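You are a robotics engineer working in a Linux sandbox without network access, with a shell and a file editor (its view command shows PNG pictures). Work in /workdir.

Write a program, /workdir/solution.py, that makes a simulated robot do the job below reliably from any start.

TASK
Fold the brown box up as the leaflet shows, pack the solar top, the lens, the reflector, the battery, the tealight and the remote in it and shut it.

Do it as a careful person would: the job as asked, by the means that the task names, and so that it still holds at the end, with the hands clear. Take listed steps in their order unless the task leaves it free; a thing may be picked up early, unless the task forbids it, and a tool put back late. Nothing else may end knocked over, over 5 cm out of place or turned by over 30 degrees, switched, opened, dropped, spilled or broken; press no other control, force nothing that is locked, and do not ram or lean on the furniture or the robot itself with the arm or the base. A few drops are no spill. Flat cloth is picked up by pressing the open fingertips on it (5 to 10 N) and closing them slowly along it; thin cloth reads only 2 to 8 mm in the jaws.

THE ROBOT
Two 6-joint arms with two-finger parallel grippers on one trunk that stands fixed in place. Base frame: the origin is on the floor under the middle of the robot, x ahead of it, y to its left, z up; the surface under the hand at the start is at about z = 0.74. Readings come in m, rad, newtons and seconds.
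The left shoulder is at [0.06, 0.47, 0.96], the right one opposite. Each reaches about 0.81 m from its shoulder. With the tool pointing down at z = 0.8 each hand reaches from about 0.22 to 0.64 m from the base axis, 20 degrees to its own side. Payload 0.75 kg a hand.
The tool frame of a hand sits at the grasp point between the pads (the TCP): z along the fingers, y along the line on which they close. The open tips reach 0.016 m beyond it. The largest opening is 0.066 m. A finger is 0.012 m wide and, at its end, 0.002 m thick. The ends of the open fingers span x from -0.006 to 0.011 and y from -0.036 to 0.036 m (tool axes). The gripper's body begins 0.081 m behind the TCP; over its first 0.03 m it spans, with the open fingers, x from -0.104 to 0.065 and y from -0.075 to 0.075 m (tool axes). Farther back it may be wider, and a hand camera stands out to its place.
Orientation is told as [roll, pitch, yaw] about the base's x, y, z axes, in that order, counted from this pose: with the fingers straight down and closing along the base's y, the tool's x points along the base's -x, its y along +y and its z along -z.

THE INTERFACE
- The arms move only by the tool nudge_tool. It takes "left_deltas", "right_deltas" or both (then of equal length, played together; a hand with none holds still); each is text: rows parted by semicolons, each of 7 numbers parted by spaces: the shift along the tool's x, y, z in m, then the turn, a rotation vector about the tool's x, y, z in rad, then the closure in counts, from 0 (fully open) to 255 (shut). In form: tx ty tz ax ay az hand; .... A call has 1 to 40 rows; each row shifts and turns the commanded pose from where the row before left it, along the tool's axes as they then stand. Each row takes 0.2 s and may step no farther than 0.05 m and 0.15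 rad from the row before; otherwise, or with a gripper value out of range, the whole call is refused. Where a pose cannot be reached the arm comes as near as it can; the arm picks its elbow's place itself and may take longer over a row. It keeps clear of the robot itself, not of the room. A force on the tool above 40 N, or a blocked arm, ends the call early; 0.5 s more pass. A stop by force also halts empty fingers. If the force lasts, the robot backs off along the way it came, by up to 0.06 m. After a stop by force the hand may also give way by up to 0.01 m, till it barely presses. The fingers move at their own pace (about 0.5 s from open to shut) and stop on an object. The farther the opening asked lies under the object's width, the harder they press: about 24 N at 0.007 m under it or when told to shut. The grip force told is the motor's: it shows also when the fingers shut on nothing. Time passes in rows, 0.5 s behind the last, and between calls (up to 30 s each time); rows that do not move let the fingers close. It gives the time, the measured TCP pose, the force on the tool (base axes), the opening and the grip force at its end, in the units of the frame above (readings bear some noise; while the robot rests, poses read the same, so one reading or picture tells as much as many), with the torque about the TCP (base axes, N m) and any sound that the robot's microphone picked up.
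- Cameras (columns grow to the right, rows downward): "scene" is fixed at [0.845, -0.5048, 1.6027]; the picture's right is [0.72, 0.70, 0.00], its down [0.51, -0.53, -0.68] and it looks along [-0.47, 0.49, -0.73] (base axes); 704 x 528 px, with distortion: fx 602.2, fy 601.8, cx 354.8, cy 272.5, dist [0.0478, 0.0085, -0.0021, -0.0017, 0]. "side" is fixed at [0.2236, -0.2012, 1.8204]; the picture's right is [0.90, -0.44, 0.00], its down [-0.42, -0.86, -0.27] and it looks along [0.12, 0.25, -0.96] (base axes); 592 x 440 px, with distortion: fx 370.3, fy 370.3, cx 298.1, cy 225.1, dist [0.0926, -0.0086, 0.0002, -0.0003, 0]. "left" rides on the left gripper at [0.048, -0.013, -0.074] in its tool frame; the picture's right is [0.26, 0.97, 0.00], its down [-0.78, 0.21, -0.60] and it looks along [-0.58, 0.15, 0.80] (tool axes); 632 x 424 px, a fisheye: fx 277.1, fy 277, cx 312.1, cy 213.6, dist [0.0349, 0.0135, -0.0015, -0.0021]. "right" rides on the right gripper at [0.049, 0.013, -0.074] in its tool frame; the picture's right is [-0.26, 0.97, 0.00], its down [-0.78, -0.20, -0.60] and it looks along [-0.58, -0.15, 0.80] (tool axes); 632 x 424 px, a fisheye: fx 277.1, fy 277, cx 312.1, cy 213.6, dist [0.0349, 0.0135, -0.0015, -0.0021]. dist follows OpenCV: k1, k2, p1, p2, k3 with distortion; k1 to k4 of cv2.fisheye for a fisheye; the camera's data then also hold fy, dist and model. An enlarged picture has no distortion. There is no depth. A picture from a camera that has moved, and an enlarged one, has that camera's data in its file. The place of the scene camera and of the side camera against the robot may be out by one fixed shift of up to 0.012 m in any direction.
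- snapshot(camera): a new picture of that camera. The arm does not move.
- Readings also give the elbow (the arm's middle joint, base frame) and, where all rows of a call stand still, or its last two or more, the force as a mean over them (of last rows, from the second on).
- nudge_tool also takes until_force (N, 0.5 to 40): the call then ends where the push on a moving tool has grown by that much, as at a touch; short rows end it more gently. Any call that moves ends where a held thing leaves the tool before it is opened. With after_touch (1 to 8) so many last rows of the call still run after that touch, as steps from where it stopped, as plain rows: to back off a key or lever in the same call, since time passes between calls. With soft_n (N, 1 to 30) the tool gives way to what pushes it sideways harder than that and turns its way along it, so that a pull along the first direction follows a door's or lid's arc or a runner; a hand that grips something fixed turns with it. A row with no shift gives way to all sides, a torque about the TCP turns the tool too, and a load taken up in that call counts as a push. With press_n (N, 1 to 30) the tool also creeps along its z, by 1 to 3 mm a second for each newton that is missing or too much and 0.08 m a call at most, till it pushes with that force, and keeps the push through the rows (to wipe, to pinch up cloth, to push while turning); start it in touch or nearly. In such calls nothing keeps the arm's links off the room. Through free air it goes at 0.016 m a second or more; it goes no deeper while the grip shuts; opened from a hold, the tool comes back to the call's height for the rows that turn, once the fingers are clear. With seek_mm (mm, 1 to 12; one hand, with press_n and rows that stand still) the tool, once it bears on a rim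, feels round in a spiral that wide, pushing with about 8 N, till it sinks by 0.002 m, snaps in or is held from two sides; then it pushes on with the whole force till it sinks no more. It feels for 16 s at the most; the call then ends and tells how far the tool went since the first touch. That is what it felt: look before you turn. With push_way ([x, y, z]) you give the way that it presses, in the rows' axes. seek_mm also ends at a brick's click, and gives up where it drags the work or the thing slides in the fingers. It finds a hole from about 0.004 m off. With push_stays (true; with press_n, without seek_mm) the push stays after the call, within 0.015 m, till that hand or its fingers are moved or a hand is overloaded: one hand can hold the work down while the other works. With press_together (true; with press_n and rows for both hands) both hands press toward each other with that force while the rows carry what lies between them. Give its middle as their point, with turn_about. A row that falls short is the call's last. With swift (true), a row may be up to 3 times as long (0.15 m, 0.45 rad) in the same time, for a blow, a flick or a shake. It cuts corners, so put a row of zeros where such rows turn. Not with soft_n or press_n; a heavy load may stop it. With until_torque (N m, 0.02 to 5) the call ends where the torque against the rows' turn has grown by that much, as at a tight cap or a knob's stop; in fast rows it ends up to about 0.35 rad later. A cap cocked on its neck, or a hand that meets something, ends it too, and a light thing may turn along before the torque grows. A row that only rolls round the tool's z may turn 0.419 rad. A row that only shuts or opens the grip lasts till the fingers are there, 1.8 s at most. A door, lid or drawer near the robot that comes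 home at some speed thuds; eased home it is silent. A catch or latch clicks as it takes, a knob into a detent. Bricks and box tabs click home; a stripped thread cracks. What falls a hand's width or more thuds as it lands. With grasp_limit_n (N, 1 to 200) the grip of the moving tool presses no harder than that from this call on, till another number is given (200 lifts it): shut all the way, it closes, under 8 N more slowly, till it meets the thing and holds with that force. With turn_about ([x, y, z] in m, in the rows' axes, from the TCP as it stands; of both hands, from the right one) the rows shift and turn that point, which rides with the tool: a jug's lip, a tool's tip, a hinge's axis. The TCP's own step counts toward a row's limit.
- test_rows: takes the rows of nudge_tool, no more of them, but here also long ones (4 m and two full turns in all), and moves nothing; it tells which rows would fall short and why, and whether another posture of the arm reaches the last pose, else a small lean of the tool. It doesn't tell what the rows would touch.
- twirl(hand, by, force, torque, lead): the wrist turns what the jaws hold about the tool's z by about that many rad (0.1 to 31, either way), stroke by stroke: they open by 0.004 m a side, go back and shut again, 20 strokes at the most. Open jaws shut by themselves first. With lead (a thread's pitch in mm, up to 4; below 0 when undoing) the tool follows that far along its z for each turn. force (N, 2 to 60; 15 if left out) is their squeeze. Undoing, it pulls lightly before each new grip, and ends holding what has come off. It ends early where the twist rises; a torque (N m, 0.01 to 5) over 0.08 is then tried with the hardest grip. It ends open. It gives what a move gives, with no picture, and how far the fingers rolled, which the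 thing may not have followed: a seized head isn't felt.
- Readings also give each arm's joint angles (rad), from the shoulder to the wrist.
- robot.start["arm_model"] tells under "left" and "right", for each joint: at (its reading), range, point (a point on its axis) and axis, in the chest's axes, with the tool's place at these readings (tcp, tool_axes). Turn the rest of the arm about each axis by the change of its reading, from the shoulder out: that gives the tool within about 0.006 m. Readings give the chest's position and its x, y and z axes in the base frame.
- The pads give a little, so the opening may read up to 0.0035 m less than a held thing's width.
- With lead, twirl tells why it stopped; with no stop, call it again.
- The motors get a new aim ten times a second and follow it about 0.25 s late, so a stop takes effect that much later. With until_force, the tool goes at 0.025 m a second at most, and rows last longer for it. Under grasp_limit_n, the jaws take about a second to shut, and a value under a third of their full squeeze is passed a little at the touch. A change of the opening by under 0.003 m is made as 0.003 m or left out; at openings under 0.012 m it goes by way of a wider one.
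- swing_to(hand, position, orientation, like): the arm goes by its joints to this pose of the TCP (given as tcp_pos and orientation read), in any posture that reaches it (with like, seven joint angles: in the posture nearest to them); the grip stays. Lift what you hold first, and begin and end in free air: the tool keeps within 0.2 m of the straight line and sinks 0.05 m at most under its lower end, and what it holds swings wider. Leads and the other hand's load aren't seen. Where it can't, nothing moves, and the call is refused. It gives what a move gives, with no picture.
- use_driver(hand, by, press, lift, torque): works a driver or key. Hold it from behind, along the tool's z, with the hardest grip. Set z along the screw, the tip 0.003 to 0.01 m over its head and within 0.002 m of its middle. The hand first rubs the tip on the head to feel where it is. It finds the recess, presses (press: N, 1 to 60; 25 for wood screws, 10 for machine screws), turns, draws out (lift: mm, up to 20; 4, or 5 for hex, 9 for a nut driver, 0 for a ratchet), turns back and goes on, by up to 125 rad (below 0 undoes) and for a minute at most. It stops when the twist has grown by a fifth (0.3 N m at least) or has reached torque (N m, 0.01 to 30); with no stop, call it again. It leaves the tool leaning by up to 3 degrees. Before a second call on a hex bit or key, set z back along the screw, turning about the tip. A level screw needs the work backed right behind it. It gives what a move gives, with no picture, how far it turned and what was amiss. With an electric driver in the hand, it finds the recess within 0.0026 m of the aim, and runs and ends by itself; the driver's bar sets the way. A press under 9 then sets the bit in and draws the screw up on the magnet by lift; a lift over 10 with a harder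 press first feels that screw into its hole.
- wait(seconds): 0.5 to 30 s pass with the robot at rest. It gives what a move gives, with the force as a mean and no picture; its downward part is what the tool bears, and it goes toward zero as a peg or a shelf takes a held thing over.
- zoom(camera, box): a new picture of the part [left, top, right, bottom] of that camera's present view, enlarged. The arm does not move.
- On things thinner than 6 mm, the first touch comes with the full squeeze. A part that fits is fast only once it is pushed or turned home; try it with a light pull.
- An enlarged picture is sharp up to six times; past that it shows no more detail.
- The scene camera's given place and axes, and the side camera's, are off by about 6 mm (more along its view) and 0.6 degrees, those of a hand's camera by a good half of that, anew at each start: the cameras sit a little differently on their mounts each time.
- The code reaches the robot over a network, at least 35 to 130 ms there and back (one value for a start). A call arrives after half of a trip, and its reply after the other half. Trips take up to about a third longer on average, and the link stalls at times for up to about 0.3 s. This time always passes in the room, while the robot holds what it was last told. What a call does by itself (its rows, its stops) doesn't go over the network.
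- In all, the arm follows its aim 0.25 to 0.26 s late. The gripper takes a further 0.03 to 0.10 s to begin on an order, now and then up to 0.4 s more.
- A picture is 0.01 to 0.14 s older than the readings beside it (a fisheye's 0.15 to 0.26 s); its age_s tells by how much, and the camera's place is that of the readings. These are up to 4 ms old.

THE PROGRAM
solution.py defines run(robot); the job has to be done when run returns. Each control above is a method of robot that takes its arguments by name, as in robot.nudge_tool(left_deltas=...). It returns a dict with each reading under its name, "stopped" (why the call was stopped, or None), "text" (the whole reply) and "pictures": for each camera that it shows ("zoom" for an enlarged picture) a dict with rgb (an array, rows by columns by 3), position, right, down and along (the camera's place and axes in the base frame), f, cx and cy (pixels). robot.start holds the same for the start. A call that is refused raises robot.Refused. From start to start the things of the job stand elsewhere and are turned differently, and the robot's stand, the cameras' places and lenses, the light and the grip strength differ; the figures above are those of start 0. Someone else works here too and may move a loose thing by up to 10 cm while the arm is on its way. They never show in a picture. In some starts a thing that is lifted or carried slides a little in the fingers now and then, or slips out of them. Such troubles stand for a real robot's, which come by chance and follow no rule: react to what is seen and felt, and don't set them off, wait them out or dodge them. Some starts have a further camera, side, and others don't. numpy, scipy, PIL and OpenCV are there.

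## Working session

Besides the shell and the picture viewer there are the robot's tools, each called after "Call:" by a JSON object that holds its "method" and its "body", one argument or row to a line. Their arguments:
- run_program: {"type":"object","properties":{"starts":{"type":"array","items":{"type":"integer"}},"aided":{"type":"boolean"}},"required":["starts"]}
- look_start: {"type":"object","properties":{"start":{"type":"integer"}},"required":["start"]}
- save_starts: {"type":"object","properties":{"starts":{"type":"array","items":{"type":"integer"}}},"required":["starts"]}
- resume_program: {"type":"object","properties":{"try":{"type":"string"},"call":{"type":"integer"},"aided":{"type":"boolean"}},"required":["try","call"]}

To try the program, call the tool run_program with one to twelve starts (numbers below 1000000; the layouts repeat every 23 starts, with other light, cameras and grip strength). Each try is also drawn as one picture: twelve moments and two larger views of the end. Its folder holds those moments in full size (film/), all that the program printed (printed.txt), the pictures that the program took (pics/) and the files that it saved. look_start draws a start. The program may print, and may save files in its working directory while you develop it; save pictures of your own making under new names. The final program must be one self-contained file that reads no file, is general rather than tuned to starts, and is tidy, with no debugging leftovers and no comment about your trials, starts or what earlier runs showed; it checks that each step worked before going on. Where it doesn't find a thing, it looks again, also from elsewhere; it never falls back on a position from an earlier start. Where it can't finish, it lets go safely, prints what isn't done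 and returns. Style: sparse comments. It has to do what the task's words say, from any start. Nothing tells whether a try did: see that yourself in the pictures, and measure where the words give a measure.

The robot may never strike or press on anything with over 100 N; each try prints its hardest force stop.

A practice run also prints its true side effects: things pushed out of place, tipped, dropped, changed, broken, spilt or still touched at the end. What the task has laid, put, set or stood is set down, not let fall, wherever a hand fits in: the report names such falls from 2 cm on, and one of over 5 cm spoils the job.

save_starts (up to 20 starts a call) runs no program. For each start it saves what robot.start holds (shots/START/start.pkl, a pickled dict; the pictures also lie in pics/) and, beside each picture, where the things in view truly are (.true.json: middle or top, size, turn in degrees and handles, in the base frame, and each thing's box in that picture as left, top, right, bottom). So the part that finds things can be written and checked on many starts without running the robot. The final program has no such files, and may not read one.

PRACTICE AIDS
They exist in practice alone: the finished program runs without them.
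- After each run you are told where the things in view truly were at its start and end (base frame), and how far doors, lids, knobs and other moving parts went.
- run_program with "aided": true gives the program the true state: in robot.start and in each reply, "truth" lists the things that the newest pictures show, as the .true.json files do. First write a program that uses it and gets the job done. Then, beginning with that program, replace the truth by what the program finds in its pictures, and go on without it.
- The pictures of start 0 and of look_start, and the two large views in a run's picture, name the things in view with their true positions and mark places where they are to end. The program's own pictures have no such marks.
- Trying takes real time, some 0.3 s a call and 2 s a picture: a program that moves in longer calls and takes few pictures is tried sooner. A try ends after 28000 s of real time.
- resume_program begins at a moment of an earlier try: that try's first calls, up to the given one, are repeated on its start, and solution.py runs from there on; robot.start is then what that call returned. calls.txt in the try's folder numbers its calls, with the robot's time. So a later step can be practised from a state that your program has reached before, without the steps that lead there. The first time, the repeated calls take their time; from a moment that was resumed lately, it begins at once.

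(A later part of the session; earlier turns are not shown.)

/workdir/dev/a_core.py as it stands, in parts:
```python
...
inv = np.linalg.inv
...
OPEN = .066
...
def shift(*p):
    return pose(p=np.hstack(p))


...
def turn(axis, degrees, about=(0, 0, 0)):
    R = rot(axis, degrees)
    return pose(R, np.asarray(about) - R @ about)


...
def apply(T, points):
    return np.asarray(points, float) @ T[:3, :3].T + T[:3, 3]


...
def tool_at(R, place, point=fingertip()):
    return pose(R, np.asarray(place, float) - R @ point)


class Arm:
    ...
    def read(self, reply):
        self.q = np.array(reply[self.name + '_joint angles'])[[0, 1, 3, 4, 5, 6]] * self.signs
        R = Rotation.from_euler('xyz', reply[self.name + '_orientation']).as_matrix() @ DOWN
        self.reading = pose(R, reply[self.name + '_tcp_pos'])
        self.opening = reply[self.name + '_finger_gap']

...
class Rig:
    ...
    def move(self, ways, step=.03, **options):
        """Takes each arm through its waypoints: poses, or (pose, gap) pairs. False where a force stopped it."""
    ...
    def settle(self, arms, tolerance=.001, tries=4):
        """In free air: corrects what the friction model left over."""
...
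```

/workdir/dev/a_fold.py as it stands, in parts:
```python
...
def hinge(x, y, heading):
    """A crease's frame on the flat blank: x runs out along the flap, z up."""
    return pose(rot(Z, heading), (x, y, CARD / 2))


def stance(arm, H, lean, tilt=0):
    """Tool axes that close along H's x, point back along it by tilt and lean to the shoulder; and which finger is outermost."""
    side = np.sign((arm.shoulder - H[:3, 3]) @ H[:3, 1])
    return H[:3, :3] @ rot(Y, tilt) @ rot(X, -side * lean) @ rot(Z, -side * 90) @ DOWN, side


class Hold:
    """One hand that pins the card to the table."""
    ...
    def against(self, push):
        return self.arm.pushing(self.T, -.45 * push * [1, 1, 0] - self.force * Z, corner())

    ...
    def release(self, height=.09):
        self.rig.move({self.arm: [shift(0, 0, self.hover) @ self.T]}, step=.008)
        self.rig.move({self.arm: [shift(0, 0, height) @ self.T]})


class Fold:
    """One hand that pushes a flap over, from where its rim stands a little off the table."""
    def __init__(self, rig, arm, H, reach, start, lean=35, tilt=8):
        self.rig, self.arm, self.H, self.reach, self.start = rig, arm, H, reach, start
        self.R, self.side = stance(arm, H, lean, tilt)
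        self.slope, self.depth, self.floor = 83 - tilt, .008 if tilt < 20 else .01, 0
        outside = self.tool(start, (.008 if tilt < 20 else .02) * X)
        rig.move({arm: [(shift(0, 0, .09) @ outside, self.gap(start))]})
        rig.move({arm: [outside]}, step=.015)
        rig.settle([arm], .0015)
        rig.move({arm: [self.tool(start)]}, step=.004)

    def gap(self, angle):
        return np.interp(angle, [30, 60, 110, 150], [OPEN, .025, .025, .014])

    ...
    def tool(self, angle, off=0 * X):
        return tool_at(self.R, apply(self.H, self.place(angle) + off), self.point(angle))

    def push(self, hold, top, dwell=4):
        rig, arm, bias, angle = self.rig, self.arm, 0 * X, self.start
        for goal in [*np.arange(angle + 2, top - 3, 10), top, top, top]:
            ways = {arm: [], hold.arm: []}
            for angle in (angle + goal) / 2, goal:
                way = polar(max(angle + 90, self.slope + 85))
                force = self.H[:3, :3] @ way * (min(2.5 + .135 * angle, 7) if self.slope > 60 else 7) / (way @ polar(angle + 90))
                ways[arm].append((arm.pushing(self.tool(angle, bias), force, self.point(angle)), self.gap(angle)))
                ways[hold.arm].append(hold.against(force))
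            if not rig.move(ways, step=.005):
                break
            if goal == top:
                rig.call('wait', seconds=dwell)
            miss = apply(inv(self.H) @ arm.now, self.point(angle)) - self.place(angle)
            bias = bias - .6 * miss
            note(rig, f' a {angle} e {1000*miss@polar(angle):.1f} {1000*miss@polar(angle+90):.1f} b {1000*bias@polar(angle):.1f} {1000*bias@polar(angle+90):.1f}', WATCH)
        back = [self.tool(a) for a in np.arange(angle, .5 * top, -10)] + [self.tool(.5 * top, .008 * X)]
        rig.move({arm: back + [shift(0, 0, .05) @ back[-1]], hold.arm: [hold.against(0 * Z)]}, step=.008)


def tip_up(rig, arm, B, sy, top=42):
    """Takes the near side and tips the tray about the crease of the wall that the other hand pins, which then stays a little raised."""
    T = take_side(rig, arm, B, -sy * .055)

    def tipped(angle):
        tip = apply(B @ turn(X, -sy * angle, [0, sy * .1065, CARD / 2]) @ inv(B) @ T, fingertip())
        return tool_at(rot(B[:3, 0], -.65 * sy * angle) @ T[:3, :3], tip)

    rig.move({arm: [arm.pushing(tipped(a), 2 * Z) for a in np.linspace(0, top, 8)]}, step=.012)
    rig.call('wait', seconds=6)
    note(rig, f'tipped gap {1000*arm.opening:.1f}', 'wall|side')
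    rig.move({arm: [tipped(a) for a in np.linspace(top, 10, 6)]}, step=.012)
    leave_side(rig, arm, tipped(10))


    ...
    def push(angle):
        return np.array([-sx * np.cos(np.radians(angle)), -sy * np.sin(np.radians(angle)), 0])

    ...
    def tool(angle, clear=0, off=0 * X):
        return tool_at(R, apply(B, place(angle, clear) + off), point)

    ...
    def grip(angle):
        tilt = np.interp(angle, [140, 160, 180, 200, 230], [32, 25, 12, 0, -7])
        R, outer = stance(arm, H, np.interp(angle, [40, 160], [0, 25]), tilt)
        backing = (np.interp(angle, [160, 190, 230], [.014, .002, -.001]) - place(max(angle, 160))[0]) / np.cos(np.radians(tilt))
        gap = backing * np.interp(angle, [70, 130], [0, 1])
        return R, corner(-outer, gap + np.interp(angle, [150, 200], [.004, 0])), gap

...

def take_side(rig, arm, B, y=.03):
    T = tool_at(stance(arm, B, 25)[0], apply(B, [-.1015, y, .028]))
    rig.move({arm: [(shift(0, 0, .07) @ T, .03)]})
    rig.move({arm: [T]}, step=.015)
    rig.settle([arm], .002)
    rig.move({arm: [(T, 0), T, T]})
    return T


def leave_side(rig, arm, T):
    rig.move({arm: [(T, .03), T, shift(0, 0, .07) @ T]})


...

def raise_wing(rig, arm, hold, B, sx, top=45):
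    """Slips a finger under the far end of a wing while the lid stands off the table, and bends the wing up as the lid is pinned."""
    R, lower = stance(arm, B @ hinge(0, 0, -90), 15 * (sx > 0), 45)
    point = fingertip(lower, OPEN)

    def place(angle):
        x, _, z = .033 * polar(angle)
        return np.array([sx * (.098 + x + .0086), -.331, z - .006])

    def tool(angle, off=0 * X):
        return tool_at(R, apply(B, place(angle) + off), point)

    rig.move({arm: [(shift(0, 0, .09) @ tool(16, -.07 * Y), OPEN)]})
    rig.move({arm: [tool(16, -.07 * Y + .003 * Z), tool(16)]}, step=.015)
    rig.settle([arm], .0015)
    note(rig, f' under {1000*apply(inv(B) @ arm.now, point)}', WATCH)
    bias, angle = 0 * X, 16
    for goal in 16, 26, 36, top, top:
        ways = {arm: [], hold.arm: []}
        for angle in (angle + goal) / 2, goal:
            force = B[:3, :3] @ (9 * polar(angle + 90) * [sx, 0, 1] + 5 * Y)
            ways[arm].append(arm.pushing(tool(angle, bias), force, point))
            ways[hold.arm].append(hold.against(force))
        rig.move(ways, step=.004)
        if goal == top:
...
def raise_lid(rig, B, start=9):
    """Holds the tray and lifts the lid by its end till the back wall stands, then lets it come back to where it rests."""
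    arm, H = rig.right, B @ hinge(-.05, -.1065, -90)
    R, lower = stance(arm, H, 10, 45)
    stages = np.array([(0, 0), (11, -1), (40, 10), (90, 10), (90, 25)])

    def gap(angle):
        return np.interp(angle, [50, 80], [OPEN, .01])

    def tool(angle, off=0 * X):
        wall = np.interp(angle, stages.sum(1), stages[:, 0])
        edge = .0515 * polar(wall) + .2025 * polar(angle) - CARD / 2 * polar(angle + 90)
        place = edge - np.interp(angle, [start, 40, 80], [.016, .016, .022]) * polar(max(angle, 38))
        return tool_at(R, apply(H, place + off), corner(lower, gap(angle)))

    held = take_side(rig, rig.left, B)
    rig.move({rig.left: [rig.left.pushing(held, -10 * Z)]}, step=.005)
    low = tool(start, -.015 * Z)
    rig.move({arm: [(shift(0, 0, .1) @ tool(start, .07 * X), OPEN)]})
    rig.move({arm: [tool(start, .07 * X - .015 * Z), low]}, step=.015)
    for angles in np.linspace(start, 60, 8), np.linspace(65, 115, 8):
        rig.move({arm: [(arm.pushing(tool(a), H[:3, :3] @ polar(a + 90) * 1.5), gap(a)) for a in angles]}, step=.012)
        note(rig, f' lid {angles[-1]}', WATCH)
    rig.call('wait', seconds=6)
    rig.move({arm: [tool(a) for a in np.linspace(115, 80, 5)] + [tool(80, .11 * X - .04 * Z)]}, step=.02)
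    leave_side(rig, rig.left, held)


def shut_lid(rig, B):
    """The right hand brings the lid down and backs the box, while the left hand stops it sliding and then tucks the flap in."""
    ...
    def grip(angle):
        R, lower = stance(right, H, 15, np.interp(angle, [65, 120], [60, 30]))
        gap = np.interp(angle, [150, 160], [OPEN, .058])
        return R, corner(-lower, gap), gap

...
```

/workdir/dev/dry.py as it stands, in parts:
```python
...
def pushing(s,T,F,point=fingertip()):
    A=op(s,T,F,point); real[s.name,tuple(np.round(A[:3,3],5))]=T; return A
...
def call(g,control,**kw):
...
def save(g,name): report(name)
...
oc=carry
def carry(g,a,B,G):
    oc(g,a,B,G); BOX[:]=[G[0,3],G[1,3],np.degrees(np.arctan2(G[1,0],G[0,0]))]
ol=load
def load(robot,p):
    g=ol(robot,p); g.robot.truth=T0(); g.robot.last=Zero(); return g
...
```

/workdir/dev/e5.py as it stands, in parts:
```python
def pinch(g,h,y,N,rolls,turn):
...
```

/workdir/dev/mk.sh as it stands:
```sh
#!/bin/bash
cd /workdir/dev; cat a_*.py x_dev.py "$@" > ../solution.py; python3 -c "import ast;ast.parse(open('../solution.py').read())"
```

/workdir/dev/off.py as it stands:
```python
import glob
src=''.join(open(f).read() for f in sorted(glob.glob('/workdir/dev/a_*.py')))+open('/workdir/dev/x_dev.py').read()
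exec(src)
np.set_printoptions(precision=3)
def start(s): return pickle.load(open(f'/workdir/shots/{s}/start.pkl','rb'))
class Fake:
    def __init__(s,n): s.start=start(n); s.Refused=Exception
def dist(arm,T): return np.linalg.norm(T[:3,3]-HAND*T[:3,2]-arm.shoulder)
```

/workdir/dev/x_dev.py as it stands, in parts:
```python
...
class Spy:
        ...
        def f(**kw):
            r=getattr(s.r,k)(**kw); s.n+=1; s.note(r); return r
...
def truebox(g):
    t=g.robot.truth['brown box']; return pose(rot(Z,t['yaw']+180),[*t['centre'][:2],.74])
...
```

```bash
cd /workdir
cd dev; python3 - <<'E'
s=open('a_fold.py').read()
# Fold: approach split off
s=s.replace('''        outside = self.tool(start, (.008 if tilt < 20 else .02) * X)
        rig.move({arm: [(shift(0, 0, .09) @ outside, self.gap(start))]})
        rig.move({arm: [outside]}, step=.015)
        rig.settle([arm], .0015)
        rig.move({arm: [self.tool(start)]}, step=.004)
''','''
    def touch(self):
        outside = self.tool(self.start, .008 * X)
        self.rig.move({self.arm: [(shift(0, 0, .09) @ outside, self.gap(self.start))]})
        self.rig.move({self.arm: [outside]}, step=.015)
        self.rig.settle([self.arm], .0015)
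        self.rig.move({self.arm: [self.tool(self.start)]}, step=.004)
        return self
''')
a=s.index('def take_side'); b=s.index('def raise_wing')
s=s[:a]+'''def pinch(rig, arm, T):
    rig.move({arm: [(shift(0, 0, .07) @ T, .03)]})
    rig.move({arm: [T]}, step=.015)
    rig.settle([arm], .002)
    rig.move({arm: [(T, 0), T, T]})
    return T


def let_go(rig, arm, T):
    rig.move({arm: [(T, .03), T, shift(0, 0, .07) @ T]})


def take_front(rig, B):
    return pinch(rig, rig.left, tool_at(stance(rig.left, B @ hinge(0, .103, 90), 20)[0], apply(B, [.002, .103, .018])))


def carry(rig, B, G):
    """Takes the tray by its front wall and slides it to G."""
    T = G @ inv(B) @ take_front(rig, B)
    rig.move({rig.left: [T]}, step=.008)
    rig.settle([rig.left], .002)
    let_go(rig, rig.left, T)


def slip_under(rig, B, T):
    """Tilts the tray so that the lid leaves the table while the right hand's lower finger slides under it to T. The left hand keeps its grip."""
    left, right = rig.arms
    outside = shift(-.025 * B[:3, 1]) @ T
    rig.move({right: [(shift(0, 0, .09) @ outside, OPEN)]})
    rig.move({right: [outside]}, step=.015)
    held = take_front(rig, B)
    rig.move({left: [B @ turn(X, -15, [0, .106, 0]) @ inv(B) @ held] * 2}, step=.005)
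    note(rig, ' tilted', WATCH)
    rig.move({right: [T]}, step=.01)
    rig.settle([right], .0015)
    rig.move({left: [held] * 2}, step=.005)
    note(rig, ' lowered', WATCH)
    return held


'''+s[b:]
s=s.replace("    T = take_side(rig, arm, B, -sy * .055)\n","    T = pinch(rig, arm, tool_at(stance(arm, B, 25)[0], apply(B, [-.1015, -sy * .055, .028])))\n").replace("    leave_side(rig, arm, tipped(10))","    let_go(rig, arm, tipped(12))")
s=s.replace('''def raise_wing(rig, arm, hold, B, sx, top=45):
    """Slips a finger under the far end of a wing while the lid stands off the table, and bends the wing up as the lid is pinned."""
''','''def raise_wing(rig, B, sx, top=45):
    """Slips a finger under the end of a wing and bends it up while the other hand pins the lid."""
    arm = rig.right
''')
s=s.replace('''    rig.move({arm: [(shift(0, 0, .09) @ tool(16, -.07 * Y), OPEN)]})
    rig.move({arm: [tool(16, -.07 * Y + .003 * Z), tool(16)]}, step=.015)
    rig.settle([arm], .0015)
    note(rig, f' under {1000*apply(inv(B) @ arm.now, point)}', WATCH)
''','''    let_go(rig, rig.left, slip_under(rig, B, tool(16)))
    hold = Hold(rig, rig.left, B, (sx * .03, -.265), 45, 20, .015)
''')
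s=s.replace("hold.arm: [hold.against(0 * Z)]}, step=.008)\n\n\ndef raise_lid(rig, B, start=9):","hold.arm: [hold.against(0 * Z)]}, step=.008)\n    return hold\n\n\ndef raise_lid(rig, B, start=3):")
s=s.replace("[(0, 0), (11, -1), (40, 10), (90, 10), (90, 25)]","[(0, 0), (13, 10), (90, 10), (90, 25)]")
s=s.replace('''    held = take_side(rig, rig.left, B)
    rig.move({rig.left: [rig.left.pushing(held, -10 * Z)]}, step=.005)
    low = tool(start, -.015 * Z)
    rig.move({arm: [(shift(0, 0, .1) @ tool(start, .07 * X), OPEN)]})
    rig.move({arm: [tool(start, .07 * X - .015 * Z), low]}, step=.015)
''','''    held = slip_under(rig, B, tool(start))
    rig.move({rig.left: [rig.left.pushing(B @ turn(X, 9, [0, .103, .018]) @ inv(B) @ held, -8 * Z)]}, step=.005)
''').replace("    leave_side(rig, rig.left, held)","    let_go(rig, rig.left, held)")
s=s.replace("        rig.move({arm: back + [shift(0, 0, .05) @ back[-1]], hold.arm: [hold.against(0 * Z)]}, step=.008)","        rig.move({arm: back[:5], hold.arm: [hold.against(0 * Z)]}, step=.008); note(rig,'back',WATCH)\n        rig.move({arm: back[5:] or back[-1:]}, step=.008); note(rig,'back',WATCH)\n        rig.move({arm: [shift(0, 0, .05) @ back[-1]]}, step=.008)")
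open('a_fold.py','w').write(s)
E
sed -i 's/^def carry(g,a,B,G):/def carry(g,B,G):/; s/oc(g,a,B,G)/oc(g,B,G)/' dry.py
cat > x20.py <<'E'
WATCH='bwall|lid'
def run(robot):
    global note
    g=load(robot,'040_start7/w1'); L,R=g.left,g.right; g.call('wait',seconds=.5)
    loud=note; note=lambda g,t,o='': loud(g,t,o) if re.search(r' a (17|80|22|14)| w 45',t) or not t.startswith((' a',' w')) else 0
    carry(g,truebox(g),shift(.395,.175,.74))
    hold=raise_wing(g,truebox(g),-1); note(g,'raised',WATCH)
    Fold(g,R,truebox(g)@hinge(-.098,-.315,180),.041,20).touch().push(hold,176); hold.release(.04); note(g,'near',WATCH); save(g,'w2')
    B=truebox(g); f=Fold(g,R,B@hinge(0,-.3605,-90),.0425,12,10,40); let_go(g,L,slip_under(g,B,f.tool(12)))
    hold=Hold(g,L,B,(0,-.28),45,20,.015)
    f.push(hold,80,.5); hold.release(); note(g,'flap',WATCH); save(g,'flap')
    note=loud
    raise_lid(g,truebox(g)); note(g,'up',WATCH); save(g,'up')
    shut_lid(g,truebox(g)); g.call('wait',seconds=20); note(g,'shut',WATCH); save(g,'shut')
E
python3 dry.py x20.py .385,.166,-1; ./mk.sh x20.py
```

```text
w2 55 calls: hands=0.005 l.bodyz=0.028 l.fingerz=0.007 l.joint=0.202 l.leaflet=0.167 l.q4=0.009 l.reach=0.042 l.xmin=0.289 r.bodyz=0.035 r.fingerz=0.005 r.joint=0.228 r.leaflet=0.159 r.q4=0.319 r.reach=0.116 r.xmin=0.194
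flap 29 calls: hands=0.065 l.bodyz=0.028 l.fingerz=0.007 l.joint=0.125 l.leaflet=0.164 l.q4=0.009 l.reach=0.056 l.xmin=0.289 r.bodyz=0.040 r.fingerz=0.004 r.joint=0.685 r.leaflet=0.168 r.q4=0.533 r.reach=0.258 r.xmin=0.322
up 14 calls: hands=0.061 l.bodyz=0.074 l.fingerz=0.022 l.joint=0.348 l.leaflet=0.214 l.q4=0.009 l.reach=0.057 l.xmin=0.303 r.bodyz=0.032 r.fingerz=0.004 r.joint=0.505 r.leaflet=0.214 r.q4=0.496 r.reach=0.049 r.xmin=0.272
shut 23 calls: hands=0.108 l.bodyz=0.048 l.fingerz=0.042 l.joint=0.714 l.leaflet=0.151 l.q4=0.612 l.reach=0.199 l.xmin=0.336 r.bodyz=0.028 r.fingerz=0.023 r.joint=0.343 r.leaflet=0.216 r.q4=0.270 r.reach=0.082 r.xmin=0.274
```

```bash
cd /workdir; ls -la dev; wc -l dev/*.py
```

```text
total 268
drwxr-xr-x 2 agent agent  4096 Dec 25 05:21 .
drwxr-xr-x 7 agent agent  4096 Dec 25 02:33 ..
-rw-r--r-- 1 agent agent  9223 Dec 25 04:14 a_core.py
-rw-r--r-- 1 agent agent 16490 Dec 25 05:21 a_fold.py
-rw-r--r-- 1 agent agent  1993 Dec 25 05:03 a_pack.py
-rw-r--r-- 1 agent agent  5468 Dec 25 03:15 a_vis.py
-rw-r--r-- 1 agent agent  1734 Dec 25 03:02 an7.py
-rw-r--r-- 1 agent agent   789 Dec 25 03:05 an8.py
-rw-r--r-- 1 agent agent   902 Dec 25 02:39 an_cal.py
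-rw-r--r-- 1 agent agent  2648 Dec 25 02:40 an_cal2.py
-rw-r--r-- 1 agent agent  3275 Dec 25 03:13 an_cal3.py
-rw-r--r-- 1 agent agent  1427 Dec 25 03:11 an_id.py
-rw-r--r-- 1 agent agent   582 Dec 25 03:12 an_id2.py
-rw-r--r-- 1 agent agent  1006 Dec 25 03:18 an_id3.py
-rw-r--r-- 1 agent agent  1146 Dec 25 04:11 an_k.py
-rw-r--r-- 1 agent agent     5 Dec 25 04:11 armlog.pkl
-rw-r--r-- 1 agent agent  2994 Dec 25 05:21 dry.py
-rw-r--r-- 1 agent agent   545 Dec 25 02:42 e1.py
-rw-r--r-- 1 agent agent   985 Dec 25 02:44 e2.py
-rw-r--r-- 1 agent agent   834 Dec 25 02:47 e3.py
-rw-r--r-- 1 agent agent   799 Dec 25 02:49 e4.py
-rw-r--r-- 1 agent agent  1090 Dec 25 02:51 e5.py
-rw-r--r-- 1 agent agent  1156 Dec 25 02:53 e6.py
-rw-r--r-- 1 agent agent  1234 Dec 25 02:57 e7.py
-rw-r--r-- 1 agent agent  1115 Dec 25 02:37 e_cal.py
-rw-r--r-- 1 agent agent  1067 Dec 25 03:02 e_cal2.py
-rw-r--r-- 1 agent agent  1108 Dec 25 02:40 e_fing.py
-rw-r--r-- 1 agent agent  1251 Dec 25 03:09 e_id.py
-rw-r--r-- 1 agent agent  3959 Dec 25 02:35 fit0.py
-rw-r--r-- 1 agent agent   763 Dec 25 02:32 geo0.py
-rw-r--r-- 1 agent agent  3794 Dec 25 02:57 lib0.py
-rw-r--r-- 1 agent agent  4671 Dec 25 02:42 lib1.py
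-rwxr-xr-x 1 agent agent   137 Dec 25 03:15 mk.sh
-rw-r--r-- 1 agent agent   394 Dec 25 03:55 off.py
-rw-r--r-- 1 agent agent   573 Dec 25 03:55 t1.py
-rw-r--r-- 1 agent agent  1580 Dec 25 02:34 vis.py
-rw-r--r-- 1 agent agent   696 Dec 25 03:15 x1.py
-rw-r--r-- 1 agent agent  4498 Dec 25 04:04 x10.py
-rw-r--r-- 1 agent agent  1977 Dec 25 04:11 x11.py
-rw-r--r-- 1 agent agent   509 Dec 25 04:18 x12.py
-rw-r--r-- 1 agent agent  1374 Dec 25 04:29 x13.py
-rw-r--r-- 1 agent agent   267 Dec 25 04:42 x14.py
-rw-r--r-- 1 agent agent  1428 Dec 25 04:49 x15.py
-rw-r--r-- 1 agent agent  1342 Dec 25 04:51 x16.py
-rw-r--r-- 1 agent agent   713 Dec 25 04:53 x17.py
-rw-r--r-- 1 agent agent  1054 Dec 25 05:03 x18.py
-rw-r--r-- 1 agent agent  1123 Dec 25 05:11 x19.py
-rw-r--r-- 1 agent agent  1526 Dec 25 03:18 x2.py
-rw-r--r-- 1 agent agent   895 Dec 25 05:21 x20.py
-rw-r--r-- 1 agent agent  1747 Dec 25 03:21 x3.py
-rw-r--r-- 1 agent agent  1442 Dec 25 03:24 x4.py
-rw-r--r-- 1 agent agent  1060 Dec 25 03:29 x5.py
-rw-r--r-- 1 agent agent  1636 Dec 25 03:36 x6.py
-rw-r--r-- 1 agent agent  1058 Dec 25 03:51 x7.py
-rw-r--r-- 1 agent agent  3293 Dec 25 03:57 x8.py
-rw-r--r-- 1 agent agent  1897 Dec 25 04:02 x9.py
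-rw-r--r-- 1 agent agent  4554 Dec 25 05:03 x_dev.py
   231 dev/a_core.py
   339 dev/a_fold.py
    38 dev/a_pack.py
   113 dev/a_vis.py
    27 dev/an7.py
    15 dev/an8.py
    17 dev/an_cal.py
    41 dev/an_cal2.py
    49 dev/an_cal3.py
    25 dev/an_id.py
     8 dev/an_id2.py
    20 dev/an_id3.py
    19 dev/an_k.py
    56 dev/dry.py
    11 dev/e1.py
    20 dev/e2.py
    16 dev/e3.py
    15 dev/e4.py
    22 dev/e5.py
    22 dev/e6.py
    23 dev/e7.py
    20 dev/e_cal.py
    19 dev/e_cal2.py
    22 dev/e_fing.py
    25 dev/e_id.py
    69 dev/fit0.py
    19 dev/geo0.py
    67 dev/lib0.py
    86 dev/lib1.py
     8 dev/off.py
    10 dev/t1.py
    29 dev/vis.py
    11 dev/x1.py
    71 dev/x10.py
    28 dev/x11.py
     7 dev/x12.py
    19 dev/x13.py
     4 dev/x14.py
    19 dev/x15.py
    20 dev/x16.py
    11 dev/x17.py
    14 dev/x18.py
    14 dev/x19.py
    25 dev/x2.py
    14 dev/x20.py
    27 dev/x3.py
    24 dev/x4.py
    17 dev/x5.py
    26 dev/x6.py
    18 dev/x7.py
    50 dev/x8.py
    31 dev/x9.py
    86 dev/x_dev.py
  2037 total
```

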